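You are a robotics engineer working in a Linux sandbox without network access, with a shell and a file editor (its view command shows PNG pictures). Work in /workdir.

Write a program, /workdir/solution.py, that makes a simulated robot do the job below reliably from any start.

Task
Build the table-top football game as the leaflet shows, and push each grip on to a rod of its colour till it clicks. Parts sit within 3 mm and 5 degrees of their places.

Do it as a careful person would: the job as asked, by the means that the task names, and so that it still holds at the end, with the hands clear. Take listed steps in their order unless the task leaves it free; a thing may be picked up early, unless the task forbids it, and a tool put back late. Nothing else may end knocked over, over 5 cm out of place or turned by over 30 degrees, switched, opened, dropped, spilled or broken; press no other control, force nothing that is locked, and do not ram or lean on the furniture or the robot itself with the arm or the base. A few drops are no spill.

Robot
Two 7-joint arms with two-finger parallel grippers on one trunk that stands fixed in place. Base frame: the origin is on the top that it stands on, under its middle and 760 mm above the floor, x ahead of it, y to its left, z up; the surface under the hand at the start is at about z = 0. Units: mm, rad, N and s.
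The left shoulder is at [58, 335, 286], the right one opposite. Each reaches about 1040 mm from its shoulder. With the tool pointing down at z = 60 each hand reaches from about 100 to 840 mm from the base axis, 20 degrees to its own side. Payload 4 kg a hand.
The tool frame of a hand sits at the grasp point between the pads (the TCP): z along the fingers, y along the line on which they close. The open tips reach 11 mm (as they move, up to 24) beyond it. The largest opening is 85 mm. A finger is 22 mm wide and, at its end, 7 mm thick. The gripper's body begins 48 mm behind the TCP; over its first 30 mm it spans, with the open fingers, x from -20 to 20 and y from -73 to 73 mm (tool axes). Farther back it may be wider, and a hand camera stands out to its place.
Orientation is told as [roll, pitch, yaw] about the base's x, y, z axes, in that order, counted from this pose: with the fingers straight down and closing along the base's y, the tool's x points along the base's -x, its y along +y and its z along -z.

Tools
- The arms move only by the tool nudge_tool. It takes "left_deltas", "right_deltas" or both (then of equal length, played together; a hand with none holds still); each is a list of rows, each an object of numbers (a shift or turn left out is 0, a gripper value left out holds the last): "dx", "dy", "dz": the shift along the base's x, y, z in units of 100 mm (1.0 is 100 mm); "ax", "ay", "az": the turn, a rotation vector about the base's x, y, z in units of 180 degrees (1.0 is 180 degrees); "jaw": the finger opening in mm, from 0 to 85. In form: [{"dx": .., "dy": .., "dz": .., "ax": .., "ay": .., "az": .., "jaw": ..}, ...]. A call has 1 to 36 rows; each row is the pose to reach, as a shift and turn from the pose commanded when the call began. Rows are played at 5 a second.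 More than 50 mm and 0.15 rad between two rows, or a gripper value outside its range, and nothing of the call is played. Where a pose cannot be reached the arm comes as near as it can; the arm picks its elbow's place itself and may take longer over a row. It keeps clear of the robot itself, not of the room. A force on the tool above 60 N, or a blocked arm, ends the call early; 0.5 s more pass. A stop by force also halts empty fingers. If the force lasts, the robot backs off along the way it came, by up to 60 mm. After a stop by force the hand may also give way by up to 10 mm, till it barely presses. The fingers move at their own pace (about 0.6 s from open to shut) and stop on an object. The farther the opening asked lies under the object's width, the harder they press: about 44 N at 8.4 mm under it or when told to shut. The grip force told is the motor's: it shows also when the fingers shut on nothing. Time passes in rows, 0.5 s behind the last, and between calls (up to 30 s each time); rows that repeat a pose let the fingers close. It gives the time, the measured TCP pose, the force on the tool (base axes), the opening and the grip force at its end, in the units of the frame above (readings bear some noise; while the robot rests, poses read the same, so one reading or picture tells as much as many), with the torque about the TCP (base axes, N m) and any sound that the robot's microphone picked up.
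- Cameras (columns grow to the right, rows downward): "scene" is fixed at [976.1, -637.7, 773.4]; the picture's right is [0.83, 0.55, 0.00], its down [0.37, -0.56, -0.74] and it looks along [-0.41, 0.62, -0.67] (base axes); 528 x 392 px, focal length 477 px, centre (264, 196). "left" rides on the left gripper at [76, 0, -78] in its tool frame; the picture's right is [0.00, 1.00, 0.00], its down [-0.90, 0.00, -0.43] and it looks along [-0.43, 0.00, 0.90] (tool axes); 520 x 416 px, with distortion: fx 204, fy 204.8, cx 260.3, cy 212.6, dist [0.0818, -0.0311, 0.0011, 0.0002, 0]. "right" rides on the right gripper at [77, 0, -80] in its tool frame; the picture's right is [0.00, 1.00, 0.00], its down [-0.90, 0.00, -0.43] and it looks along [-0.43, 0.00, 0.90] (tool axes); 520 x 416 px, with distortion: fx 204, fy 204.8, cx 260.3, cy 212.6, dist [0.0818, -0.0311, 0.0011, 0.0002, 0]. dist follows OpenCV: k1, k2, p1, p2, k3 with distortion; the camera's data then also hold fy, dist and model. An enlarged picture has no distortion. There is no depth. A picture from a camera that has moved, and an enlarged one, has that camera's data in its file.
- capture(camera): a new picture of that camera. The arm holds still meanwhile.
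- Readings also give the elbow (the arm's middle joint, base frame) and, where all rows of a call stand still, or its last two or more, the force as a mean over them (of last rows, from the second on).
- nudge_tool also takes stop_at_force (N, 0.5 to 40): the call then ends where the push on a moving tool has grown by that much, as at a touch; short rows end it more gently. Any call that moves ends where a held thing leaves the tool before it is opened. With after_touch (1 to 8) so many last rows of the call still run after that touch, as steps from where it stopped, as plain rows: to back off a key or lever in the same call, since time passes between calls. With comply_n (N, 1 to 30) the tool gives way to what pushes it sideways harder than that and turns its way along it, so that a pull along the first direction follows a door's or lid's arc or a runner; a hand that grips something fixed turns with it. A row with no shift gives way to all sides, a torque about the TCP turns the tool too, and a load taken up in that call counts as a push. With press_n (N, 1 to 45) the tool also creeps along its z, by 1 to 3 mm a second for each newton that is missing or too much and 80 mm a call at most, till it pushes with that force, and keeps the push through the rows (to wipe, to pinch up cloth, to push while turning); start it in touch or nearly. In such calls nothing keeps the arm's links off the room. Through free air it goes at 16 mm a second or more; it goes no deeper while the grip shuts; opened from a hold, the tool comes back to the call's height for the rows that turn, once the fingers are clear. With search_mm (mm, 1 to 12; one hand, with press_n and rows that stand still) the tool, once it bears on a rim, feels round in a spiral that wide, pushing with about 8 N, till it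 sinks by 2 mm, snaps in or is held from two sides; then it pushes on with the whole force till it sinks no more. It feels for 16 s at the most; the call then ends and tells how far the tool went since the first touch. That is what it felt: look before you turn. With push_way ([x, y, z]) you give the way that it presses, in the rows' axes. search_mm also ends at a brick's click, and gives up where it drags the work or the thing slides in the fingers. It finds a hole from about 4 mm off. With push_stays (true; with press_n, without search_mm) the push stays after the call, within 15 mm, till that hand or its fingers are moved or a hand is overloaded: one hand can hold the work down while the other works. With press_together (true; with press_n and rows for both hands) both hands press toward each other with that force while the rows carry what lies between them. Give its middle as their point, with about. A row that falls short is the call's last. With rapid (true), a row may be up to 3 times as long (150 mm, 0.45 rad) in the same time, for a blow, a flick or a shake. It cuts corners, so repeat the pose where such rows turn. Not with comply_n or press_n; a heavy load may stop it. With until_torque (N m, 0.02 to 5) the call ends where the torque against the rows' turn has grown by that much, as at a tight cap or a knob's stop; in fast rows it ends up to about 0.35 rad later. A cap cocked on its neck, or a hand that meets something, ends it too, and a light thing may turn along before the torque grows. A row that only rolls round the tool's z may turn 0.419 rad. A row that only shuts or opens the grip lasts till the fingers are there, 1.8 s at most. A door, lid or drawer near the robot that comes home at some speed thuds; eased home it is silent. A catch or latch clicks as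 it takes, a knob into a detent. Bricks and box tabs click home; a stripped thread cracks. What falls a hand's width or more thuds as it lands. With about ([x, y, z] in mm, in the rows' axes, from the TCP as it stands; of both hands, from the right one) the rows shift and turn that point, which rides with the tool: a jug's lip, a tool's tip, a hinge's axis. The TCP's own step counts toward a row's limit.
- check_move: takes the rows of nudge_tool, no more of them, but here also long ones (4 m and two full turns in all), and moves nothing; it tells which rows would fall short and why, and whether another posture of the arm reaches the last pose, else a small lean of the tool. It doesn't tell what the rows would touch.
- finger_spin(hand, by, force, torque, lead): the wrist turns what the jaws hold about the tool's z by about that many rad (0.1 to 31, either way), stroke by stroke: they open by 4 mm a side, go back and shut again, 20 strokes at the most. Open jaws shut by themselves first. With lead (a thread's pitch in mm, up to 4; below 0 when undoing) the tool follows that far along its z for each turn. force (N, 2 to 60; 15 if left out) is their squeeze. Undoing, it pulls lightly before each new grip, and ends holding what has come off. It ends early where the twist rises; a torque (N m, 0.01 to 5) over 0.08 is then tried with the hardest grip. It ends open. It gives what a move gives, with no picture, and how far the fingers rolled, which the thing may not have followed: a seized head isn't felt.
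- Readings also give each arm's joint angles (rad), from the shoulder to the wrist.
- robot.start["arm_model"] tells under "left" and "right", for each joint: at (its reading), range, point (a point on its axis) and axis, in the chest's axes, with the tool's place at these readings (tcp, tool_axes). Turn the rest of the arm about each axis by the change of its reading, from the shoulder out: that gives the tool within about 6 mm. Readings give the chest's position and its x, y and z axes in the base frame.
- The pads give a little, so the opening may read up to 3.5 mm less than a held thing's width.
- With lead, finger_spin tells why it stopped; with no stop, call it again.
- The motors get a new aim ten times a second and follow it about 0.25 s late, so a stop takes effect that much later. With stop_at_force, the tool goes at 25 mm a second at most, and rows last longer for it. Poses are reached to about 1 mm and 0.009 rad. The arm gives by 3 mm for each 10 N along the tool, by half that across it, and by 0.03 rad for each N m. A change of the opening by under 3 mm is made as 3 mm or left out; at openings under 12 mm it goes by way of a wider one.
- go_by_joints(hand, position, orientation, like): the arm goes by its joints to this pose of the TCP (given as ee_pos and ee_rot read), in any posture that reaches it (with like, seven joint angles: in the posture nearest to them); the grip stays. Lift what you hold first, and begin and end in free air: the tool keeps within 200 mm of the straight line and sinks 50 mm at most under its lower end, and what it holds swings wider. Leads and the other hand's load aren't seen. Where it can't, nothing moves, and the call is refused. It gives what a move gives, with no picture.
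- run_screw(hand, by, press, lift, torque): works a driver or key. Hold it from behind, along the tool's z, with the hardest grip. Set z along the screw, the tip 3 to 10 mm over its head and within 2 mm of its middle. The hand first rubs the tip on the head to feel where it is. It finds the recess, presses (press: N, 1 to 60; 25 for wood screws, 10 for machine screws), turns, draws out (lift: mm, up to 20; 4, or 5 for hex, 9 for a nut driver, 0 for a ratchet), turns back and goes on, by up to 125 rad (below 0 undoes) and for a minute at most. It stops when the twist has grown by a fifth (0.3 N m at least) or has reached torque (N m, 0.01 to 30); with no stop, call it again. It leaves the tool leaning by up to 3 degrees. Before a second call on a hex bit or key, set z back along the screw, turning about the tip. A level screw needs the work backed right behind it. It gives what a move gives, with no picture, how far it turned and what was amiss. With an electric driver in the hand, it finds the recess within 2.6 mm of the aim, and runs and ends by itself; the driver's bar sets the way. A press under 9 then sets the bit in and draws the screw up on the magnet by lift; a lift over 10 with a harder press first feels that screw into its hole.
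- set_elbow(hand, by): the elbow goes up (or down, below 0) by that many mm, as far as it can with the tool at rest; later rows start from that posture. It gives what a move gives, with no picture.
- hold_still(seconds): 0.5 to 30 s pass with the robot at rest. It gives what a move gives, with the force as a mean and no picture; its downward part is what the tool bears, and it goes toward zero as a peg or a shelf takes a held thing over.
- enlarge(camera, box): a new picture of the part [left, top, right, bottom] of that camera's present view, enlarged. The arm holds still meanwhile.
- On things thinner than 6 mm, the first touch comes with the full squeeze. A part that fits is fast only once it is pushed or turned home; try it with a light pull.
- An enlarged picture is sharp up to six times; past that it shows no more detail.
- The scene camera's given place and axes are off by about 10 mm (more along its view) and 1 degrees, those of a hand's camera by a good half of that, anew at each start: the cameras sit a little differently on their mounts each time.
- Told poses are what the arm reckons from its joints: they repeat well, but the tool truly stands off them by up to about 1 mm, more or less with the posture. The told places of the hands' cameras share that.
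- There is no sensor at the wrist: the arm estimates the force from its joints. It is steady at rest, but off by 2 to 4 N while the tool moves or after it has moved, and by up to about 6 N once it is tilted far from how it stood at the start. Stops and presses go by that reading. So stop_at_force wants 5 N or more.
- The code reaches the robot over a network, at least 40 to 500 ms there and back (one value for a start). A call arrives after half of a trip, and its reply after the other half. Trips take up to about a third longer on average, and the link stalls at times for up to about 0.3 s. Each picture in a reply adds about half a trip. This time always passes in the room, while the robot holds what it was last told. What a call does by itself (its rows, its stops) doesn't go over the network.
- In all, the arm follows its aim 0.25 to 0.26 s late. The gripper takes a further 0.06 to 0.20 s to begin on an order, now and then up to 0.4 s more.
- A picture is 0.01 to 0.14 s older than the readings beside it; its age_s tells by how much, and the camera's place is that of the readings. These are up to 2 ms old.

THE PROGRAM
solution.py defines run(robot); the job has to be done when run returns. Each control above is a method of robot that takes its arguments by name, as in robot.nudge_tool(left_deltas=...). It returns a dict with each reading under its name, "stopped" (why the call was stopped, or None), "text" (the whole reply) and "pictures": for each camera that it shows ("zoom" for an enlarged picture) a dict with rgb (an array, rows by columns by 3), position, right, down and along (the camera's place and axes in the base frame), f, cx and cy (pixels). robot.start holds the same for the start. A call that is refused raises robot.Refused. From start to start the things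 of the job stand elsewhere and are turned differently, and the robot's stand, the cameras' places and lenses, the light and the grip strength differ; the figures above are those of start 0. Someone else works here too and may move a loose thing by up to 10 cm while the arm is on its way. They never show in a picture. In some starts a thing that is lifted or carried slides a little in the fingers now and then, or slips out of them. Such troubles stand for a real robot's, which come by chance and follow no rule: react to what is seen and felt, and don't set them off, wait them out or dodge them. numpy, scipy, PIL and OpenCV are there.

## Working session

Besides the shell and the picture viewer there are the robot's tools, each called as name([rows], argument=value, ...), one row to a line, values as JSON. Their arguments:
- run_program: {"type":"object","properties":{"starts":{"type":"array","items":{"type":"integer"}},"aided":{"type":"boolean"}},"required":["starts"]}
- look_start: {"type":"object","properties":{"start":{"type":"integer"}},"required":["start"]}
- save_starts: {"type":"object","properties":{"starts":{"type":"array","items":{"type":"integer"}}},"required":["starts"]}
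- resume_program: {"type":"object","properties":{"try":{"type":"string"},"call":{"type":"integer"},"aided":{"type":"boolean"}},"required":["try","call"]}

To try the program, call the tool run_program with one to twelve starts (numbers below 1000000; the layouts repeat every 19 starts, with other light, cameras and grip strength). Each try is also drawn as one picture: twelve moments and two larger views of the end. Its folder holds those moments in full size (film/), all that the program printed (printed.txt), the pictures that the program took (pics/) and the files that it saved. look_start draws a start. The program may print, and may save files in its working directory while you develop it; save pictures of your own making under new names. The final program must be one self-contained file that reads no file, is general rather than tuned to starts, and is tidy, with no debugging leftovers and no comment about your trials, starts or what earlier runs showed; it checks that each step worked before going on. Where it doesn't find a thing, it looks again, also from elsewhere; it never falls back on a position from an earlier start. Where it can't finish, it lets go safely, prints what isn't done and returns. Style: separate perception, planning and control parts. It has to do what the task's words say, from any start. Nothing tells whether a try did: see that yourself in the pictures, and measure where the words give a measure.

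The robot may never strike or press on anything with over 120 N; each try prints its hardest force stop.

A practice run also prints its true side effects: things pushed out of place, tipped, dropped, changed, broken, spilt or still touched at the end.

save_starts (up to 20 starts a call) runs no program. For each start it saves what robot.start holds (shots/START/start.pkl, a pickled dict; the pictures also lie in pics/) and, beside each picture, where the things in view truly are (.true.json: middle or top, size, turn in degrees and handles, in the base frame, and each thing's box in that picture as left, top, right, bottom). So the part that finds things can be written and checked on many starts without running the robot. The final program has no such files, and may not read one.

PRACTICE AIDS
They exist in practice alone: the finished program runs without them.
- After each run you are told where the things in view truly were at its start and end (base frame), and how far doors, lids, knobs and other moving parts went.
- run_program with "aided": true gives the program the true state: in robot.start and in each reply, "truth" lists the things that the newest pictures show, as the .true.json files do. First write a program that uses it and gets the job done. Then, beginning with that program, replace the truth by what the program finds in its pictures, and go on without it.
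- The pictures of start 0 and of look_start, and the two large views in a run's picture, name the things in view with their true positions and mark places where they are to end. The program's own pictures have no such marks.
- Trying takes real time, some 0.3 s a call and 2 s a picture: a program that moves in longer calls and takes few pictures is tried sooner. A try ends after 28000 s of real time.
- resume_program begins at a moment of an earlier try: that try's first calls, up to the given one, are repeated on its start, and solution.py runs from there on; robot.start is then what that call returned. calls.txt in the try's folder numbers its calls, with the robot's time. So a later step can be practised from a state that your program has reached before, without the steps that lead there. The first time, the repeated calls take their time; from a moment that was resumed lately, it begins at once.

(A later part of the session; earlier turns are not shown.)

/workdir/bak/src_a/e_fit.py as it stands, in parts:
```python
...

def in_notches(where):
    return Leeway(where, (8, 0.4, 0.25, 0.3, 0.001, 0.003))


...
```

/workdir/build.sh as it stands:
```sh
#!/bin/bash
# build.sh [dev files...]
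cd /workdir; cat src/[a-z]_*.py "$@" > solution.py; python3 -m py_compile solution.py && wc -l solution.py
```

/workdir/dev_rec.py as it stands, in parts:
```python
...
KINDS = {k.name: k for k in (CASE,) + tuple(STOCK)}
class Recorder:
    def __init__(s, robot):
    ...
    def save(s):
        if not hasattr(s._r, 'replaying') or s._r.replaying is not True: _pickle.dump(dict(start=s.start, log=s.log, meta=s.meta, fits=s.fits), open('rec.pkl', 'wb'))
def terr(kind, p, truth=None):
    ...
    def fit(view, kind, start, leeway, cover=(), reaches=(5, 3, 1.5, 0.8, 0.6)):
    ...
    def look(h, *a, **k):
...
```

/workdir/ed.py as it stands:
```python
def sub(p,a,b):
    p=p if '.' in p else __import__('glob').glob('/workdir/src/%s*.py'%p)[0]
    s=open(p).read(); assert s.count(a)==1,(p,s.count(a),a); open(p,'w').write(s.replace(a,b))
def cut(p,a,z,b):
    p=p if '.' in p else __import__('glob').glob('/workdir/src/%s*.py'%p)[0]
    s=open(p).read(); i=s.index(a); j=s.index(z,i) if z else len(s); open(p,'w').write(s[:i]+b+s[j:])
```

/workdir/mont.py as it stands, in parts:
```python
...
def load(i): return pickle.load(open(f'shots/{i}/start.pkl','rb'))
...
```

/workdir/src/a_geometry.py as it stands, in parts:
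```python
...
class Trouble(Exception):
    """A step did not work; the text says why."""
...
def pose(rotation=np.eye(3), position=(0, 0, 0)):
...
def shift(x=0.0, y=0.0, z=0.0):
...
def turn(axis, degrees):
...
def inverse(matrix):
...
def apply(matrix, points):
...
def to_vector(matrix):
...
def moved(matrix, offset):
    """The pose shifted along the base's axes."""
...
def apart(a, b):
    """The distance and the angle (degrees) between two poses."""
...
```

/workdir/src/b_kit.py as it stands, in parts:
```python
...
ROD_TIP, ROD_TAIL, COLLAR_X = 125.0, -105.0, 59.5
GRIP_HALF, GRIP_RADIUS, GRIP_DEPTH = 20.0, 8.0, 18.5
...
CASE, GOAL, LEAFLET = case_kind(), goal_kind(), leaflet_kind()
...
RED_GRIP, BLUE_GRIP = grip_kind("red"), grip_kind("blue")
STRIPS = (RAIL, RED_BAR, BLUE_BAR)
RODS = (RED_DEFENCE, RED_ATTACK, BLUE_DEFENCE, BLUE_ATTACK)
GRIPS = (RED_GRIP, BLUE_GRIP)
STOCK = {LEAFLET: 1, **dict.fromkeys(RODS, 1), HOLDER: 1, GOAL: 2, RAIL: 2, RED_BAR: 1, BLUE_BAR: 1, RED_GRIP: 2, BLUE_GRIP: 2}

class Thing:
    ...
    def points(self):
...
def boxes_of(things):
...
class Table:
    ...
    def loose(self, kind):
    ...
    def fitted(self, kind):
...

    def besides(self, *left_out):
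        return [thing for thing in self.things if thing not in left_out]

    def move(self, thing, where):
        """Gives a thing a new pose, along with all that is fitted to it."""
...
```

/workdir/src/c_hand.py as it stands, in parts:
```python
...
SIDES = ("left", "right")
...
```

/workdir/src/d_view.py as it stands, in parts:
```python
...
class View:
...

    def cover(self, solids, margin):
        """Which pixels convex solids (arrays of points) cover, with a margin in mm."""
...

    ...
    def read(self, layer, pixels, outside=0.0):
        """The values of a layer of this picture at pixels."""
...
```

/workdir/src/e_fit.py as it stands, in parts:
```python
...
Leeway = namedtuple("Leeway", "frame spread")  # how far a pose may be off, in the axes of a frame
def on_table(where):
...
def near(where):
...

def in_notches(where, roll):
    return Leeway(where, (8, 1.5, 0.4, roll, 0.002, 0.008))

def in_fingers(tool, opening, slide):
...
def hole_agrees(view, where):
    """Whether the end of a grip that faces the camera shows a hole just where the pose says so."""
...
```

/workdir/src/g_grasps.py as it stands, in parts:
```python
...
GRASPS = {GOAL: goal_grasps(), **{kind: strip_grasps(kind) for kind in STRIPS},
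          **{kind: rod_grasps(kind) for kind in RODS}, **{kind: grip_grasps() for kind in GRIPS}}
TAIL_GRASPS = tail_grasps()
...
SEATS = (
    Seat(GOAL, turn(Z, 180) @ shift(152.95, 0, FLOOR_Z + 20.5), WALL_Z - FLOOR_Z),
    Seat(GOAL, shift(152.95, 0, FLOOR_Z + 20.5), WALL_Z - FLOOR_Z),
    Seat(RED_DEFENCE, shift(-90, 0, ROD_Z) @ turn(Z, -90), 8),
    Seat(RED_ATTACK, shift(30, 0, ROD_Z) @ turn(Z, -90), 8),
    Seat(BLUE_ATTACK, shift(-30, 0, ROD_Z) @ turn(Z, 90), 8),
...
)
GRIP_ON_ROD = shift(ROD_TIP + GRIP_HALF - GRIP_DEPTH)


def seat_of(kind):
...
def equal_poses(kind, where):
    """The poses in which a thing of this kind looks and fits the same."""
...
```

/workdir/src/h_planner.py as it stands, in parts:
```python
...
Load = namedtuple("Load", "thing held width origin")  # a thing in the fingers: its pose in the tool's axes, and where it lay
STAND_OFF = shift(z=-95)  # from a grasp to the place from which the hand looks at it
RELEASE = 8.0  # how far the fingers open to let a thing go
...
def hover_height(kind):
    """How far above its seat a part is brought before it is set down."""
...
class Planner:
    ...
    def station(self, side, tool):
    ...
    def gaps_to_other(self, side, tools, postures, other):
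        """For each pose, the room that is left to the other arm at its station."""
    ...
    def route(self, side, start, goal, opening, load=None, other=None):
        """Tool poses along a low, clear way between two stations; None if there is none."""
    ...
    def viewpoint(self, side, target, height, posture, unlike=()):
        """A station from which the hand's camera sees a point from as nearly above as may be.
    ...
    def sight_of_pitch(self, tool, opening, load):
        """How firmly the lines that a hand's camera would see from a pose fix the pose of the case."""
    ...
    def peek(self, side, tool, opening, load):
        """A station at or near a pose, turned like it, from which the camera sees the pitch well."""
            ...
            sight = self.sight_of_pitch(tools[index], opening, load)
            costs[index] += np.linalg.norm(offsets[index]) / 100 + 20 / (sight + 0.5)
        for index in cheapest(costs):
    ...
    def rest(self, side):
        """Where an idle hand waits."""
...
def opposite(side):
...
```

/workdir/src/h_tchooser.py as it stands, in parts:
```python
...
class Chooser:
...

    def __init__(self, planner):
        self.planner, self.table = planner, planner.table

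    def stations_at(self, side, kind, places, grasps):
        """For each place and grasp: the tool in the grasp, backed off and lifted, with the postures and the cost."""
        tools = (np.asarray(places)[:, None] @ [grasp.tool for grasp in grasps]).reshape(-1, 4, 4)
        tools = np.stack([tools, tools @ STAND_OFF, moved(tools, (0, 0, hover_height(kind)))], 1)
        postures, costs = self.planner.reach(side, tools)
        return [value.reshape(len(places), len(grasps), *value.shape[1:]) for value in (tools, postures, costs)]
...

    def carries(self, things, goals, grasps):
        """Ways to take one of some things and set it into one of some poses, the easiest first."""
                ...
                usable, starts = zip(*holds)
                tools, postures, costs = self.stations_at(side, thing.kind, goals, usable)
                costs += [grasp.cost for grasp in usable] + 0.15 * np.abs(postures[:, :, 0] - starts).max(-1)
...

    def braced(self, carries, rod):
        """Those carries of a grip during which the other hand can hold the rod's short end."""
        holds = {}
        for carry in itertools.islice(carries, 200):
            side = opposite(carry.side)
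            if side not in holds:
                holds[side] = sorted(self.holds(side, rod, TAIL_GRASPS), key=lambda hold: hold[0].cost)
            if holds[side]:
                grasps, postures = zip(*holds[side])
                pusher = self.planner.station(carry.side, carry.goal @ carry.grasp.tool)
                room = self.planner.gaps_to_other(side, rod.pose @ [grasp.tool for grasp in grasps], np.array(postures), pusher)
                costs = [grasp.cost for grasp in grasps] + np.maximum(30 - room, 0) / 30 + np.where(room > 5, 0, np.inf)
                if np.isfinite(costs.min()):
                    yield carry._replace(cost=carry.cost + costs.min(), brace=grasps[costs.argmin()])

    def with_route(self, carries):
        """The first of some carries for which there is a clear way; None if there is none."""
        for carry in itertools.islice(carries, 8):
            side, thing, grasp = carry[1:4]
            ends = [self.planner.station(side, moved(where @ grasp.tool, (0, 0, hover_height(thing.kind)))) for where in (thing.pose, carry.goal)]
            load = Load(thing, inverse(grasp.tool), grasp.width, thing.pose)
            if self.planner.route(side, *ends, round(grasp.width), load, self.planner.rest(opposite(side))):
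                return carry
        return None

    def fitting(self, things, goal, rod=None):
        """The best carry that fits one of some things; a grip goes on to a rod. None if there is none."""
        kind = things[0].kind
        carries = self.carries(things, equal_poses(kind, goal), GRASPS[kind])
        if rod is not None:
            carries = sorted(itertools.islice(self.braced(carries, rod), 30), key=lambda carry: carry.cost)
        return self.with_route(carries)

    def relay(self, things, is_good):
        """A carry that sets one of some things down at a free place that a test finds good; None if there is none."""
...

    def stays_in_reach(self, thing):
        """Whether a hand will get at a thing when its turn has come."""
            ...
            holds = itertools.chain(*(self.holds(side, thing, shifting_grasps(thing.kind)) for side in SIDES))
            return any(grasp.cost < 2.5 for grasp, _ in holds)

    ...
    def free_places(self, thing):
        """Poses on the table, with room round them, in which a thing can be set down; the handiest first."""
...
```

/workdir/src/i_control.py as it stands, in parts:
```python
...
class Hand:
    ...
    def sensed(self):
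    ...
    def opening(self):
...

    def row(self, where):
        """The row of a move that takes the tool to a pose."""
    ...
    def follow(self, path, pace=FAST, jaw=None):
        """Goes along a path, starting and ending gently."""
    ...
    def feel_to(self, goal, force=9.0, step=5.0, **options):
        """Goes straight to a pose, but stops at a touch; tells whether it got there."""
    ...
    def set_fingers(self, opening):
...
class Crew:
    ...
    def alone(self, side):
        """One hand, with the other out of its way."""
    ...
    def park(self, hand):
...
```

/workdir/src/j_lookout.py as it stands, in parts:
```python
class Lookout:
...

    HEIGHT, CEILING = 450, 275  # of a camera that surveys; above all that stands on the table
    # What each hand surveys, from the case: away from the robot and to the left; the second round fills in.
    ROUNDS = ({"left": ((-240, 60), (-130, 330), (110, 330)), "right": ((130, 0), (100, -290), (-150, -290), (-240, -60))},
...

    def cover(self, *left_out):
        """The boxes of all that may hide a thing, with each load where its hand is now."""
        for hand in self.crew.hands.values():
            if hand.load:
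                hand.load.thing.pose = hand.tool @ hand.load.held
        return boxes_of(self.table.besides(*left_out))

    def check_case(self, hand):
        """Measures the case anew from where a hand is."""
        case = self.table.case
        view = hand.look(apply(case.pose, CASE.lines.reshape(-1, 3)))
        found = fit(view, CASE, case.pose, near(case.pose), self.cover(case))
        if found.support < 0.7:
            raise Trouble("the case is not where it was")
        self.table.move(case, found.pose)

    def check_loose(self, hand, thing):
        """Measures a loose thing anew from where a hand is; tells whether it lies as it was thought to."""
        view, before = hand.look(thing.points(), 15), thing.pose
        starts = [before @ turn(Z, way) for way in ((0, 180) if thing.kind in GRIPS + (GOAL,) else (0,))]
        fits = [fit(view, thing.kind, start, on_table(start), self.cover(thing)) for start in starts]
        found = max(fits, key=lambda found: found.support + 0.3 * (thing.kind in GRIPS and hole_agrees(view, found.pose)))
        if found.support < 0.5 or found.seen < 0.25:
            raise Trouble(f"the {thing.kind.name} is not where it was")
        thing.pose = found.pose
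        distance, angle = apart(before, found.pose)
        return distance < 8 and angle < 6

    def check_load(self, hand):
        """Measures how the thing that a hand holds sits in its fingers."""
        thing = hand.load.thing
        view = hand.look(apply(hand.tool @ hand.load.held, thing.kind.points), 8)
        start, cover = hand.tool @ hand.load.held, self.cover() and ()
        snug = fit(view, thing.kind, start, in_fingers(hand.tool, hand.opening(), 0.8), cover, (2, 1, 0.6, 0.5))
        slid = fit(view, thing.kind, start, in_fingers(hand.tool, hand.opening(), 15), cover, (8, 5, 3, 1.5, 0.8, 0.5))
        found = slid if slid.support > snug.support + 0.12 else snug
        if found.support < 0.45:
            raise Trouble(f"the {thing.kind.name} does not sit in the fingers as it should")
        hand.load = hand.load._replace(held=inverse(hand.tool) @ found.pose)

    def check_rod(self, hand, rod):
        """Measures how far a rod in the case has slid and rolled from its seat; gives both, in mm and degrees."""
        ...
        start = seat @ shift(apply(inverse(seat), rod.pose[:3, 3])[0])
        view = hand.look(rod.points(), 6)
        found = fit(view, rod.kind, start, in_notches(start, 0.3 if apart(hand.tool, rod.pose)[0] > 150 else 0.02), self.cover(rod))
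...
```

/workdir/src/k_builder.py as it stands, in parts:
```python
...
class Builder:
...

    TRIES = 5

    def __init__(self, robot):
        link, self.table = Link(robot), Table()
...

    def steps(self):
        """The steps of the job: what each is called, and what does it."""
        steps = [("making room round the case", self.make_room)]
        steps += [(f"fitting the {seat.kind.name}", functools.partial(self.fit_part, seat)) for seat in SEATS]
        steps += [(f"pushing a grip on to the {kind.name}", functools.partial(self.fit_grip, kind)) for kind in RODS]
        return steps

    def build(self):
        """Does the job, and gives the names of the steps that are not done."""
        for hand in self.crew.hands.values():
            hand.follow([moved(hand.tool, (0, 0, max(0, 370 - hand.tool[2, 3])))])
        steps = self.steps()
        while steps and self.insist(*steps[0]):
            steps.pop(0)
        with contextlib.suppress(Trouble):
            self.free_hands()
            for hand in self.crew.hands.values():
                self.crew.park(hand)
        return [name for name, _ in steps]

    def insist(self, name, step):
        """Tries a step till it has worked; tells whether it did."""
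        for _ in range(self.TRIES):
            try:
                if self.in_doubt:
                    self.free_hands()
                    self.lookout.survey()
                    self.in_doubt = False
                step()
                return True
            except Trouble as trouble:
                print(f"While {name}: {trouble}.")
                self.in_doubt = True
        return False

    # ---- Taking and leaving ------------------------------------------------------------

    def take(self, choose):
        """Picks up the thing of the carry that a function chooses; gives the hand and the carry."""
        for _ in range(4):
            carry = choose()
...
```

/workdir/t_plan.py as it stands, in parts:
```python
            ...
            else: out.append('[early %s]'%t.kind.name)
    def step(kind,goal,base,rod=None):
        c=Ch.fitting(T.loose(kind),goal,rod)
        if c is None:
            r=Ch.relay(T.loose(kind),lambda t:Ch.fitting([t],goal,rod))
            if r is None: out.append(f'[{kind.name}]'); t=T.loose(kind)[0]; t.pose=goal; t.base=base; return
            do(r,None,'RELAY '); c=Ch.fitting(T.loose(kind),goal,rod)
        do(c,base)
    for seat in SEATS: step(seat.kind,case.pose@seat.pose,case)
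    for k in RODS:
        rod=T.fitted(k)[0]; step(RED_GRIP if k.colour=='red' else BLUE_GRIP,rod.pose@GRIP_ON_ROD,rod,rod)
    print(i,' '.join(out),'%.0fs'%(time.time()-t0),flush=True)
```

```bash
cd /workdir && cat > /tmp/e2.py <<'EOF'
import sys; sys.path.insert(0,'/workdir')
from ed import *
cut('j_', '    def cover(self', '', '''    def cover(self, *left_out):
        """The boxes of all that may hide a thing, with each load where its hand is now."""
        for hand in self.crew.hands.values():
            if hand.load:
                hand.load.thing.pose = hand.tool @ hand.load.held
        return boxes_of(self.table.besides(*left_out))

    def check_case(self, hand, tool):
        """Measures the case anew, from a place near a pose of the hand where its camera sees the lines."""
        case = self.table.case
        self.crew.travel(hand, self.planner.peek(hand.side, tool, hand.opening(), hand.load))
        found = fit(hand.look(apply(case.pose, CASE.marks)), CASE, case.pose, near(case.pose), self.cover(case))
        if found.support < 0.7:
            raise Trouble("the case is not where it was")
        self.table.move(case, found.pose)

    def check_loose(self, hand, thing):
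        """Measures a loose thing anew from where a hand is; tells whether it lies as it was thought to."""
        view, before = hand.look(thing.points(), 15), thing.pose
        starts = [before @ turn(Z, way) for way in ((0, 180) if thing.kind in GRIPS + (GOAL,) else (0,))]
        fits = [fit(view, thing.kind, start, on_table(start), self.cover(thing)) for start in starts]
        found = max(fits, key=lambda found: found.support + 0.3 * (thing.kind in GRIPS and hole_agrees(view, found.pose)))
        if found.support < 0.5 or found.seen < 0.25:
            raise Trouble(f"the {thing.kind.name} is not where it was")
        thing.pose = found.pose
        distance, angle = apart(before, found.pose)
        return distance < 8 and angle < 6

    def check_load(self, hand):
        """Measures how the thing that a hand holds sits in its fingers."""
        kind = hand.load.thing.kind
        view = hand.look(apply(hand.tool @ hand.load.held, kind.points), 8)
        start = hand.tool @ hand.load.held
        snug = fit(view, kind, start, in_fingers(hand.tool, hand.opening(), 0.8), (), (2, 1, 0.6, 0.5))
        slid = fit(view, kind, start, in_fingers(hand.tool, hand.opening(), 15), (), (8, 5, 3, 1.5, 0.8, 0.5))
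        found = slid if slid.support > snug.support + 0.12 else snug
        if found.support < 0.45:
            raise Trouble(f"the {kind.name} does not sit in the fingers as it should")
        hand.load = hand.load._replace(held=inverse(hand.tool) @ found.pose)

    def check_rod(self, hand, rod, points=None):
        """Measures a rod in the case anew; gives how far it has slid and rolled from its seat, in mm and degrees."""
        seat = self.table.case.pose @ seat_of(rod.kind).pose
        start = seat @ shift(apply(inverse(seat), rod.pose[:3, 3])[0])
        view = hand.look(rod.points() if points is None else points, 6)
        grips = [thing for thing in self.table.things if thing.base is rod]
        found = fit(view, rod.kind, start, in_notches(start), self.cover(rod, *grips) + boxes_of(grips))
        if found.support < 0.4:
            raise Trouble(f"the {rod.kind.name} is not in its notches")
        slide, _, _, roll, _, _ = to_vector(inverse(seat) @ found.pose)
        self.table.move(rod, found.pose @ turn(X, -np.degrees(roll)))
        return slide, np.degrees(roll)

    def sits(self, hand, part):
        """Whether a hand's camera shows a part where it was put."""
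        leeway = in_notches(part.pose) if part.kind in RODS else near(part.pose)
        found = fit(hand.look(part.points(), 8), part.kind, part.pose, leeway, self.cover(part))
        slide, aside, up = apply(inverse(part.pose), found.pose[:3, 3])
        return found.support > 0.45 and np.linalg.norm([slide * (part.kind not in RODS), aside, up]) < 2.5

    def watchers(self, target):
        """Each hand in turn, with its camera close above a point of the case."""
        for side in SIDES if target[1] > 0 else SIDES[::-1]:
            hand = self.crew.alone(side)
            self.check_case(hand, self.planner.viewpoint(side, target, self.CLOSE, hand.station().posture).tool)
            yield hand

    def confirm(self, part, hands=()):
        """Makes sure that a part sits where it was put; if it does not, it counts as loose again."""
        if not any(self.sits(hand, part) for hand in itertools.chain(hands, self.watchers(part.pose[:3, 3] * (1, 1, 0)))):
            part.base = None
            raise Trouble(f"the {part.kind.name} does not sit in its place")
''')
sub('j_', "    HEIGHT, CEILING = 450, 275  # of a camera that surveys; above all that stands on the table\n",
 "    HEIGHT, CLOSE = 450, 270  # of a camera that surveys, and of one that inspects the case\n    CEILING = 275  # above all that stands on the table\n")
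sub('j_', "    def check_rod(self, hand, rod, points=None):", "    def check_rod(self, hand, rod):")
sub('j_', "hand.look(rod.points() if points is None else points, 6)", "hand.look(rod.points(), 6)")
sub('j_', '''        grips = [thing for thing in self.table.things if thing.base is rod]
        found = fit(view, rod.kind, start, in_notches(start), self.cover(rod, *grips) + boxes_of(grips))
''', '''        found = fit(view, rod.kind, start, in_notches(start), self.cover(rod))
''')
sub('e_fit', '''def in_notches(where, roll):
    return Leeway(where, (8, 1.5, 0.4, roll, 0.002, 0.008))''', '''def in_notches(where):
    return Leeway(where, (8, 1.5, 0.4, 0.1, 0.002, 0.008))''')
sub('b_', '''    def besides(self''', '''    def fitted_at(self, kind, where):
        """The thing of a kind that has been fitted at about that pose; None if there is none."""
        return next((thing for thing in self.fitted(kind) if apart(thing.pose, where)[0] < 30), None)

    def besides(self''')

# chooser
cut('h_tch', '    def braced(self', '    def fitting(self', '''    def braced(self, carries, rod):
        """Those carries of a grip during which the other hand can hold the rod's short end."""
        holds = {}
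        for carry in itertools.islice(carries, 200):
            side = opposite(carry.side)
            if side not in holds:
                holds[side] = sorted(self.holds(side, rod, TAIL_GRASPS), key=lambda hold: hold[0].cost)
            if holds[side]:
                grasps, postures = zip(*holds[side])
                pusher = self.planner.station(carry.side, carry.goal @ carry.grasp.tool)
                room = self.planner.gaps_to_other(side, rod.pose @ [grasp.tool for grasp in grasps], np.array(postures), pusher)
                costs = [grasp.cost for grasp in grasps] + np.maximum(30 - room, 0) / 30 + np.where(room > 5, 0, np.inf)
                if np.isfinite(costs.min()):
                    yield carry._replace(cost=carry.cost + costs.min(), brace=grasps[costs.argmin()])

    def has_route(self, carry, rod=None):
        """Whether there is a clear way for a carry, and for the hand that holds the rod meanwhile."""
        planner, (side, thing, grasp), other = self.planner, carry[1:4], opposite(carry.side)
        ends = [planner.station(side, moved(where @ grasp.tool, (0, 0, hover_height(thing.kind)))) for where in (thing.pose, carry.goal)]
        if not planner.route(side, *ends, round(grasp.width), Load(thing, inverse(grasp.tool), grasp.width, thing.pose), planner.rest(other)):
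            return False
        return rod is None or planner.route(other, planner.rest(other), planner.station(other, rod.pose @ carry.brace.tool @ STAND_OFF),
                                            FULLY_OPEN, other=planner.station(side, carry.goal @ grasp.tool))

    def with_route(self, carries, rod=None):
        """The first of some carries for which there is a clear way; None if there is none."""
        return next((carry for carry in itertools.islice(carries, 8) if self.has_route(carry, rod)), None)

''')
sub('h_tch', "        return self.with_route(carries)\n\n    def relay", "        return self.with_route(carries, rod)\n\n    def relay")
sub('h_tch', '''    def stays_in_reach(self''', '''    def towards(self, things, goal, rod=None):
        """The next carry that brings one of some things to a goal: straight there, or to a handier place first."""
        def is_handier(thing):
            onward = self.fitting([thing], goal, rod)
            return onward and (direct is None or onward.cost < direct.cost - 0.8)

        direct = self.fitting(things, goal, rod)
        carry = direct if direct and direct.cost < self.AWKWARD else self.relay(things, is_handier) or direct
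        if carry is None:
            raise Trouble(f"no hand can bring the {things[0].kind.name} to its place")
        return carry

    def stays_in_reach(self''')
sub('h_tch', '''    def __init__(self, planner):
        self.planner, self.table = planner, planner.table
''', '''    AWKWARD = 2.8  # the cost from which on it pays to set a thing down elsewhere first

    def __init__(self, planner):
        self.planner, self.table = planner, planner.table
''')
sub('h_tch', "return any(grasp.cost < 2.5 for grasp, _ in holds)", "return any(grasp.cost < self.AWKWARD for grasp, _ in holds)")

cut('k_', '    def steps(self)', '', '''    def steps(self):
        """The steps of the job: what each is called, and what does it."""
        steps = [("making room round the case", self.make_room)]
        steps += [(f"fitting the {seat.kind.name}", functools.partial(self.fit_part, seat)) for seat in SEATS]
        steps += [(f"pushing a grip on to the {kind.name}", functools.partial(self.fit_grip, kind)) for kind in RODS]
        return steps + [("centring the rods", self.centre_rods)]

    def build(self):
        """Does the job, and gives the names of the steps that are not done."""
        steps = self.steps()
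        while steps and self.insist(*steps[0]):
            steps.pop(0)
        with contextlib.suppress(Trouble):
            self.free_hands()
            for hand in self.crew.hands.values():
                self.crew.park(hand)
        return [name for name, _ in steps]

    def insist(self, name, step):
        """Tries a step till it has worked; tells whether it did."""
        for _ in range(self.TRIES):
            try:
                if self.in_doubt:
                    self.free_hands()
                    self.lookout.survey()
                    self.in_doubt = False
                step()
                return True
            except Trouble as trouble:
                print(f"While {name}: {trouble}.")
                self.in_doubt = True
        return False

    # ---- Taking and leaving ------------------------------------------------------------

    def take(self, choose):
        """Picks up the thing of the carry that a function chooses; gives the hand and the carry."""
        for _ in range(4):
            carry = choose()
            hand, thing, grasp = self.crew.alone(carry.side), carry.thing, carry.grasp
            self.crew.travel(hand, self.planner.station(hand.side, thing.pose @ grasp.tool @ STAND_OFF))
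            if self.lookout.check_loose(hand, thing):
                self.grasp(hand, thing, grasp, 4 if thing.kind is GOAL else 10)
                hand.load = Load(thing, inverse(grasp.tool), grasp.width, thing.pose)
                hand.follow([moved(hand.tool, (0, 0, hover_height(thing.kind)))], hand.SLOW)
                return hand, carry
        raise Trouble(f"the {thing.kind.name} keeps changing its place")

    def grasp(self, hand, thing, grasp, squeeze):
        """Brings the fingers round a thing and shuts them on it."""
        if hand.feel_to(thing.pose @ grasp.tool, jaw=grasp.opening):
            hand.set_fingers(grasp.width - squeeze)
            if abs(hand.read("width") - grasp.width + 0.3) < 1.3:
                return
        self.let_go(hand, grasp.opening)
        raise Trouble(f"the fingers did not get hold of the {thing.kind.name}")

    def let_go(self, hand, opening):
        """Opens the fingers, and backs off."""
        hand.set_fingers(opening)
        hand.load = None
        hand.follow([hand.tool @ STAND_OFF], (20, 5))
        hand.set_fingers(FULLY_OPEN)

    def above(self, hand, goal):
        """The tool's pose with the hand's load above a pose."""
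        return moved(goal, (0, 0, hover_height(hand.load.thing.kind))) @ inverse(hand.load.held)

    def hover(self, hand, goal):
        """Brings a hand's load above a pose, and measures how it sits in the fingers."""
        self.crew.travel(hand, self.planner.station(hand.side, self.above(hand, goal)))
        self.lookout.check_load(hand)

    def lower(self, hand, goal, depth):
        """Sets a hand's load down, feeling its way for the last stretch; tells whether it got there."""
        aim = goal @ inverse(hand.load.held)
        hand.follow([moved(aim, (0, 0, depth + 8))], hand.SLOW)
        hand.feel_to(moved(aim, (0, 0, -0.7)), step=4)
        if hand.sensed()[2, 3] < aim[2, 3] + 2:
            hand.load.thing.pose = goal
            return True
        hand.follow([self.above(hand, goal)], hand.SLOW)
        return False

    def put_down(self, hand, place):
        """Leaves a hand's load at a free place."""
        self.hover(hand, place)
        if not self.lower(hand, place, 10):
            raise Trouble(f"there is something under the {hand.load.thing.kind.name}")
        self.let_go(hand, hand.load.width + RELEASE)

    def get_rid_of(self, hand):
        """Leaves a hand's load where it lay, or at another free place, or at the worst on what is under it."""
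        for place in itertools.chain([hand.load.origin], itertools.islice(self.chooser.free_places(hand.load.thing), 6)):
            with contextlib.suppress(Trouble):
                if hand.holds():
                    return self.put_down(hand, place)
        if hand.holds():
            hand.feel_to(moved(hand.tool, (0, 0, -hand.tool[2, 3])), force=6)
        self.let_go(hand, hand.opening() + RELEASE)

    def free_hands(self):
        """Leaves both hands empty, open and high above the table."""
        for hand in sorted(self.crew.hands.values(), key=lambda hand: hand.load is not None):
            if hand.holds():
                self.get_rid_of(hand)
            elif hand.opening() < FULLY_OPEN - 5:
                self.let_go(hand, hand.opening() + RELEASE)
            if self.table.case is None:
                hand.follow([moved(hand.tool, (0, 0, max(0, 370 - hand.tool[2, 3])))])
            else:
                self.crew.park(hand)

    def take_for(self, kind, goal, rod=None):
        """Picks up a part in such a way that it can be fitted, by way of another place if need be."""
        for _ in range(3):
            hand, carry = self.take(lambda: self.chooser.towards(self.table.loose(kind), goal, rod))
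            if apart(carry.goal, goal)[0] < 1:
                return hand, carry
            self.put_down(hand, carry.goal)
        raise Trouble(f"no hand can bring the {kind.name} to its place")

    # ---- The steps ---------------------------------------------------------------------

    def make_room(self):
        """Moves the parts that would be out of reach under the rods' ends."""
        for thing in [thing for kind in STRIPS + GRIPS for thing in self.table.loose(kind)]:
            carry = not self.chooser.stays_in_reach(thing) and self.chooser.relay([thing], self.chooser.stays_in_reach)
            if carry:
                before = thing.pose
                hand, carry = self.take(lambda: carry if thing.pose is before else self.chooser.towards([thing], carry.goal))
                self.put_down(hand, carry.goal)

    def fit_part(self, seat):
        """Sets a part into the case."""
        case = self.table.case
        part = self.table.fitted_at(seat.kind, case.pose @ seat.pose)
        if part:
            return self.lookout.confirm(part)
        hand, carry = self.take_for(seat.kind, case.pose @ seat.pose)
        local = inverse(case.pose) @ carry.goal
        for _ in range(3):
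            self.lookout.check_case(hand, self.above(hand, case.pose @ local))
            self.hover(hand, case.pose @ local)
            if self.lower(hand, case.pose @ local, seat.depth):
                carry.thing.base = case
                self.let_go(hand, carry.grasp.width + RELEASE)
                return self.lookout.confirm(carry.thing, [hand])
        raise Trouble(f"the {seat.kind.name} does not go down into its place")

    def fit_grip(self, kind):
        """Pushes a grip on to a rod while the other hand holds the rod's short end."""
        rod = self.table.fitted(kind)[0]
        if self.table.fitted_at(GRIP_OF[kind], rod.pose @ GRIP_ON_ROD):
            return
        pusher, carry = self.take_for(GRIP_OF[kind], rod.pose @ GRIP_ON_ROD, rod)
        holder, grip, local = self.crew.hands[opposite(pusher.side)], carry.thing, inverse(rod.pose) @ carry.goal

        def aim(back, up=0.0):
            return rod.pose @ shift(back, 0, up) @ local @ inverse(pusher.load.held)

        self.lookout.check_case(pusher, self.above(pusher, rod.pose @ shift(32) @ local))
        self.lookout.check_rod(pusher, rod)
        self.hover(pusher, rod.pose @ shift(32) @ local)
        pusher.follow([aim(32)], pusher.SLOW)
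        self.crew.travel(holder, self.planner.station(holder.side, rod.pose @ carry.brace.tool @ STAND_OFF))
        self.lookout.check_rod(holder, rod)
        self.grasp(holder, rod, carry.brace, 6)
        for up in (0, 1, -1):
            self.lookout.check_rod(pusher, rod)
            self.lookout.check_load(pusher)
            pusher.follow([aim(23, up)], pusher.SLOW)
            if self.crew.press_home(pusher, holder, -rod.pose[:3, 0], 46):
                break
            pusher.feel_to(aim(32), force=20)
        else:
            raise Trouble("the grip did not click")
        pusher.load, grip.pose, grip.base = None, rod.pose @ local, rod
        self.let_go(holder, carry.brace.opening)
        self.set_right(pusher, rod, self.lookout.check_rod(pusher, rod)[0], 0)

    def set_right(self, hand, rod, slide, roll):
        """With a hand on a rod's grip, undoes the rod's slide and roll, and lets go."""
        aim = rod.pose @ shift(-slide) @ turn(X, -roll) @ inverse(rod.pose) @ hand.tool
        hand.feel_to(aim)
        self.table.move(rod, rod.pose @ shift(-slide))
        self.let_go(hand, 2 * GRIP_RADIUS + RELEASE)

    def centre_rods(self):
        """Inspects the rods, and corrects those that are off centre or whose men lean."""
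        rods = [self.table.fitted(kind)[0] for kind in RODS]
        for _ in range(8):
            watcher = next(self.lookout.watchers(self.table.case.pose[:3, 3]))
            errors = {rod: self.lookout.check_rod(watcher, rod) for rod in rods}
            rod = max(rods, key=lambda rod: np.abs(np.divide(errors[rod], self.ROD_LIMITS)).max())
            if np.all(np.abs(errors[rod]) < self.ROD_LIMITS):
                return
            grip = self.table.fitted_at(GRIP_OF[rod.kind], rod.pose @ GRIP_ON_ROD)
            side, grasp = self.chooser.hold_on(grip)
            hand = self.crew.alone(side)
            self.crew.travel(hand, self.planner.station(side, grip.pose @ grasp.tool @ STAND_OFF))
            self.lookout.check_rod(hand, rod)
            self.grasp(hand, grip, grasp, 4)
            self.set_right(hand, rod, *errors[rod])
        raise Trouble("a rod does not stay centred and upright")


def run(robot):
    left_undone = Builder(robot).build()
    print("Not done: " + "; ".join(left_undone) + "." if left_undone else "The game is built.")
''')
sub('k_', "    TRIES = 5\n", "    TRIES = 5\n    ROD_LIMITS = (1.5, 3.0)  # how far a rod may be left off centre (mm), and its men off upright (degrees)\n")
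sub('b_', "STOCK = {", "GRIP_OF = {kind: RED_GRIP if kind.colour == \"red\" else BLUE_GRIP for kind in RODS}\nSTOCK = {")
sub('h_tch', '''    def carries(self''', '''    def hold_on(self, thing):
        """The hand and the grasp by which it is easiest to take hold of a thing."""
        holds = [(side, grasp) for side in SIDES for grasp, _ in self.holds(side, thing, GRASPS[thing.kind])]
        if not holds:
            raise Trouble(f"no hand can get at the {thing.kind.name}")
        return min(holds, key=lambda hold: hold[1].cost)

    def carries(self''')
sub('i_', '''    def row(self''', '''    def holds(self):
        """Whether the hand's load is still between its fingers."""
        if self.load and self.read("width") < self.load.width - 3:
            self.load = None
        return self.load is not None

    def row(self''')
# dev log to file
sub('/workdir/dev_rec.py', "class Recorder:", '''import builtins as _bi
_LOG = []
def print(*a):
    line = ' '.join(str(x) for x in a); _LOG.append(line)
    if line.startswith(('While', 'Not done', 'The game', 'Traceback', 'calls', 'FINAL')) or 'lower False' in line or 'press False' in line or (line.startswith('   [') and 'heard: snap' not in line): _bi.print(line[:1500] if 'Traceback' in line else line[:170])
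class Recorder:''')
sub('/workdir/dev_rec.py', "_pickle.dump(dict(start=s.start, log=s.log, meta=s.meta, fits=s.fits), open('rec.pkl', 'wb'))", "_pickle.dump(dict(start=s.start, log=s.log, meta=s.meta, fits=s.fits), open('rec.pkl', 'wb')); open('log.txt', 'w').write('\\n'.join(_LOG) + '\\n')")
EOF
python3 /tmp/e2.py && ./build.sh devtruth.py dev_rec.py && python3 - <<'EOF'
import re
s=open('/workdir/t_plan.py').read()
a=s.index("    def step(kind"); b=s.index("    for seat in SEATS")
s=s[:a]+'''    def step(kind,goal,base,rod=None):
        for _ in range(3):
            try: c=Ch.towards(T.loose(kind),goal,rod)
            except Trouble: out.append(f'[{kind.name}]'); t=T.loose(kind)[0]; t.pose=goal; t.base=base; return
            if apart(c.goal,goal)[0]<1:
                ld=Load(c.thing,inverse(c.grasp.tool),c.grasp.width,c.thing.pose); ab=moved((shift(*(rod.pose[:3,0]*32)) if rod else np.eye(4))@c.goal@c.grasp.tool,(0,0,hover_height(kind)))
                try: st=P.peek(c.side,ab,round(c.grasp.width),ld); out.append('<%.0f:%.0f>'%(apart(st.tool,ab)[0],P.sight_of_pitch(st.tool,round(c.grasp.width),ld)))
                except Trouble: out.append('<NOPEEK>')
                return do(c,base)
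            do(c,None,'RELAY ')
'''+s[b:]
open('/workdir/t_plan.py','w').write(s)
EOF
export OMP_NUM_THREADS=1; (timeout 550 python3 t_plan.py 0 1 2 3 4 5 6 7 8 9 > /tmp/p1.txt 2>&1 &) ; timeout 550 python3 t_plan.py 10 11 12 13 14 15 16 17 18 > /tmp/p2.txt 2>&1; cat /tmp/p1.txt /tmp/p2.txt
```

```text
1984 solution.py
0 <158:11> l0 <158:11> l0 <0:27> r0 <80:35> r0 <0:29> r0 <72:18> r0 <127:20> l0 <163:9> l12 <120:21> l0 <120:21> l0 <145:24> r0/0b0 <120:20> r0/12b0 <145:24> r0/0b0 <127:24> l0/0b0 42s
1 <158:11> l0 <158:8> r12 <0:27> r0 <80:35> r0 <0:29> r0 <72:18> r0 <127:20> l0 <127:20> l0 <120:21> l0 <120:21> l0 <145:24> r0/0b0 <127:24> r0/0b0 <145:24> r0/0b0+9 <127:24> l0/0b0 53s
2 EARLY blue grip r0->[375. -75.] <158:11> l0 <158:11> l0 <0:27> r0 <80:35> r0 <0:29> r0 <72:18> r0 <127:20> l0 <127:20> l0 <120:21> l0 <120:21> l0 <145:24> r0/0b0 <143:24> r12/12b0 <145:24> r0/0b0 <127:24> r0/0b0+6 53s
3 EARLY red grip r0->[625. -50.] <158:11> l0 <158:11> l0 <0:27> r0 <80:35> r0 <0:29> r0 <72:18> r0 <127:20> r0 <127:20> l0 <120:21> l0 <120:21> l0 <145:24> r0/0b0 <127:24> r0/0b0+6 <127:21> l0/0b0+9 <127:24> l0/0b0 58s
4 EARLY blue grip l24->[500.  75.] <158:11> r0 <158:3> r24 <0:27> r0 <80:35> r0 <0:25> r12 <98:25> r0 <127:20> r0 <127:20> r0 RELAY l35!3.6->[650.  25.] <177:27> l24 <127:20> r12!2.7 <145:24> r0/0b17 <127:24> r0/0b12 RELAY r12->[600. -50.] <100:28> l12/12b0 RELAY r0->[500.  75.] <60:30> l12/17b0 139s
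5 <158:8> l12 <60:10> l0 <0:27> r0 <80:35> r0 <0:29> r0 <72:18> r0 <127:20> l0 <127:20> l0 <120:21> l0 <127:21> l12 RELAY r0->[450. 225.] <145:24> l0/0b0 <158:27> r12/17b38 <145:24> r0/0b0 RELAY l0+9->[450. 225.] <127:24> r0/0b0 86s
6 <120:12> l12 <158:11> l0 <0:27> r0 <80:35> r0 <0:29> r0 <130:32> r0 <92:6> l0 <163:8> r24 <120:21> l0 <127:21> l0 <177:16> r0/12b0 <138:17> r12/17b0 <145:24> r0/0b0 <127:24> r0/0b12 32s
7 EARLY red grip r12->[ 450. -225.] <120:12> l12 <60:10> l0 <0:27> r0 <80:35> r0 <0:29> r0 <72:18> r12 <189:4> l12 <127:20> l0 <120:21> l0 <127:21> l12 <NOPEEK> r12/12b12 <NOPEEK> r12/17b0 <145:20> r0/12b12 RELAY r24->[ 450. -175.] <120:20> l0/12b12 41s
10 <158:11> l0 <60:10> l0 <0:27> r0 <80:35> r0 <0:29> r0 <98:25> r0 <127:20> l0 <127:20> l0 <120:21> l0 <120:21> l0 <145:24> r0/0b0 RELAY l12->[400. 275.] <127:24> l0/0b0 <145:24> r0/0b0 <127:24> l0/0b0 64s
11 <158:8> l12 <158:11> l0 <0:27> r0 <80:35> r0 <0:29> r0 <130:32> r0 <92:6> l0 <163:9> r12 <120:21> l0 <127:21> l0 <159:24> r12/12b12 RELAY r45+6!5.4->[ 450. -225.] <143:24> l12/12b12 <145:24> r0/0b0 <127:24> l0/0b12 48s
12 <158:11> r0 <158:3> r24 <0:27> r0 <80:35> r0 <0:29> r0 <98:25> r0 <127:20> r0 <127:20> r0 RELAY l35!2.9->[650.   0.] <120:21> r0 <163:30> r24 <145:24> r0/0b12 <127:24> r0/0b12 <120:16> l0/0b0 <72:28> l12/12b0 36s
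13 <60:10> l0 <158:11> r0 <0:27> r0 <80:31> r12 <0:25> r12 <72:18> r12 <127:20> r0 <127:20> r0 <163:30> r24 <120:20> r12 <145:20> r0/12b0 RELAY r0->[ 575. -100.] <127:24> r0/0b17 RELAY l12->[500. -75.] <127:11> l0/24b0 RELAY l24!3.0->[500. -75.] <98:15> l0/12b0 84s
14 EARLY red grip r0->[375.   0.] EARLY blue grip l0->[ 375. -100.] <158:11> r0 <158:11> l0 <0:27> r0 <80:35> r0 <0:29> r0 <72:18> r0 <120:13> l0 <127:20> l0 <120:21> l0 <127:21> l0 <145:24> r0/0b0 <NOPEEK> r0/0b0+6 <145:24> r0/0b0 <127:24> l0/0b0+6 62s
15 <158:11> r0 <158:8> r12 <0:27> r0 <80:35> r0 <0:29> r0 <98:25> r0 <127:20> r0 <127:20> r0+6 RELAY l45!4.8->[625. -50.] <120:21> r0 <127:20> r12 <145:24> r0/0b17 <127:24> r0/0b12 <100:28> l12/12b0 RELAY r12->[ 600. -100.] <98:10> l0/24b0 67s
16 <120:12> l12 <60:10> l0 <0:27> r0 <80:35> r0 <0:29> r0 <72:18> r12 <189:4> l12 <127:20> l0 <120:21> l0 RELAY r35+6!4.9->[475. 250.] <127:21> r12 <NOPEEK> r12/12b12 RELAY r55!6.4->[ 425. -250.] <NOPEEK> l12/12b12 <145:20> r0/12b12 <120:20> l0/12b12 54s
17 <158:11> l0 <60:10> l0 <0:27> r0 <80:35> r0 <0:29> r0 <72:18> r0 <127:20> l0 <127:20> l0 <120:21> l0 <120:21> l0 <145:24> r0/0b0 RELAY r0->[400. 275.] <127:24> l0/0b0 <145:24> r0/0b0 <127:24> l0/0b0 57s
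18 <158:11> l0 <158:11> l0 <0:27> r0 <80:35> r0 <0:29> r0 <72:18> r0 <127:20> l0 <127:20> l0 <120:21> l0 <120:21> l0 <145:24> r0/0b0 <143:24> r12/12b0 <145:24> r0/0b0 <127:24> l0/0b0 41s
```

```bash
cd /workdir && cat > /tmp/e3.py <<'EOF'
import sys; sys.path.insert(0,'/workdir')
from ed import *
sub('h_tch', '''    def stations_at(self, side, kind, places, grasps):
        """For each place and grasp: the tool in the grasp, backed off and lifted, with the postures and the cost."""
        tools = (np.asarray(places)[:, None] @ [grasp.tool for grasp in grasps]).reshape(-1, 4, 4)
        tools = np.stack([tools, tools @ STAND_OFF, moved(tools, (0, 0, hover_height(kind)))], 1)
''', '''    def stations_at(self, side, kind, places, grasps, run_up=None):
        """For each place and grasp: the tool in the grasp, backed off and on its way in, with the postures and the cost."""
        tools, lift = (np.asarray(places)[:, None] @ [grasp.tool for grasp in grasps]).reshape(-1, 4, 4), hover_height(kind) * Z
        offsets = [lift] if run_up is None else [run_up, run_up + lift]
        tools = np.stack([tools, tools @ STAND_OFF] + [moved(tools, offset) for offset in offsets], 1)
''')
sub('h_tch', "def carries(self, things, goals, grasps):", "def carries(self, things, goals, grasps, run_up=None):")
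sub('h_tch', "self.stations_at(side, thing.kind, goals, usable)", "self.stations_at(side, thing.kind, goals, usable, run_up)")
sub('h_tch', "carries = self.carries(things, equal_poses(kind, goal), GRASPS[kind])", "carries = self.carries(things, equal_poses(kind, goal), GRASPS[kind], rod and RUN_UP * rod.pose[:3, 0])")
sub('g_', "GRIP_ON_ROD = shift(ROD_TIP + GRIP_HALF - GRIP_DEPTH)\n", "GRIP_ON_ROD = shift(ROD_TIP + GRIP_HALF - GRIP_DEPTH)\nRUN_UP = GRIP_DEPTH + 9  # how far from its place on the rod a grip is lined up\n")
s=open('/workdir/src/k_builder.py').read().replace('shift(32)','shift(RUN_UP)').replace('aim(32)','aim(RUN_UP)').replace('aim(23, up)','aim(GRIP_DEPTH + 4.5, up)'); open('/workdir/src/k_builder.py','w').write(s)
sub('h_planner', "+ 20 / (sight + 0.5)", "+ 6 / (sight + 0.3)")
sub('/workdir/t_plan.py', "rod.pose[:3,0]*32", "rod.pose[:3,0]*RUN_UP")
EOF
python3 /tmp/e3.py && ./build.sh devtruth.py dev_rec.py && export OMP_NUM_THREADS=1; (timeout 550 python3 t_plan.py 0 7 8 9 > /tmp/p1.txt 2>&1 &) ; timeout 550 python3 t_plan.py 14 16 12 > /tmp/p2.txt 2>&1; sleep 20; cat /tmp/p1.txt /tmp/p2.txt
```

```text
1986 solution.py
0 <138:10> l0 <138:10> l0 <0:27> r0 <0:8> r0 <0:29> r0 <40:9> r0 <127:20> l0 <138:8> l12 <92:14> l0 <92:14> l0 <100:10> r0/0b0 <60:7> r0/12b0 <92:10> r0/0b0 <60:10> l0/0b0 33s
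7 EARLY red grip r12->[ 450. -225.] <80:9> l12 <60:10> l0 <0:27> r0 <0:8> r0 <0:29> r0 <40:9> r12 <60:2> l12 <127:20> l0 <92:14> l0 <100:13> l12 <100:7> r12/17b0 <100:8> r12/27b0!2.5 <92:10> r0/12b12 RELAY r24->[ 450. -175.] <90:16> l0/12b12 43s
8 <138:10> l0 <138:10> l0 <0:27> r0 <0:8> r0 <0:29> r0 <40:9> r0 <127:20> l0 <127:20> l0 <92:14> l0 <92:14> l0 <145:17> r12/12b0 <127:17> r12/12b0 <92:10> r0/0b0 <60:10> l0/0b0+9 46s
9 <138:10> l0 <158:8> r12 <0:27> r0 <0:8> r0 <0:29> r0 <40:9> r0 <127:20> l0 <127:20> l0 <92:14> l0 <92:14> l0 <92:10> r0/0b0 <127:17> r12/12b0 <92:10> r0/0b0 <92:9> r12/12b0 51s
14 EARLY red grip r0->[375.   0.] EARLY blue grip l0->[ 375. -100.] <138:10> r0 <138:10> l0 <0:27> r0 <0:8> r0 <0:29> r0 <40:9> r0 <92:6> l0 <127:20> l0 <92:14> l0 <100:14> l0 <127:21> r0/0b0 <127:17> r12/12b0+6 <92:10> r0/0b0 <60:10> l0/0b0+6 62s
16 <80:9> l12 <60:10> l0 <0:27> r0 <0:8> r0 <0:29> r0 <40:9> r12 <60:2> l12 <127:20> l0 <92:14> l0 RELAY r35+6!4.9->[475. 250.] <100:13> r12 <100:7> r12/17b0 RELAY r55!6.4->[ 425. -250.] <143:24> l12/17b0 <92:10> r0/12b12 <90:16> l0/12b12 66s
12 <138:10> r0 <158:3> r24 <0:27> r0 <0:8> r0 <0:29> r0 <60:16> r0 <127:20> r0 <127:20> r0 RELAY l35!2.9->[650.   0.] <92:14> r0 <127:16> r24 <92:10> r0/0b12 <60:10> r0/0b12 <92:10> l0/0b0 <57:18> l12/12b0 51s
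```

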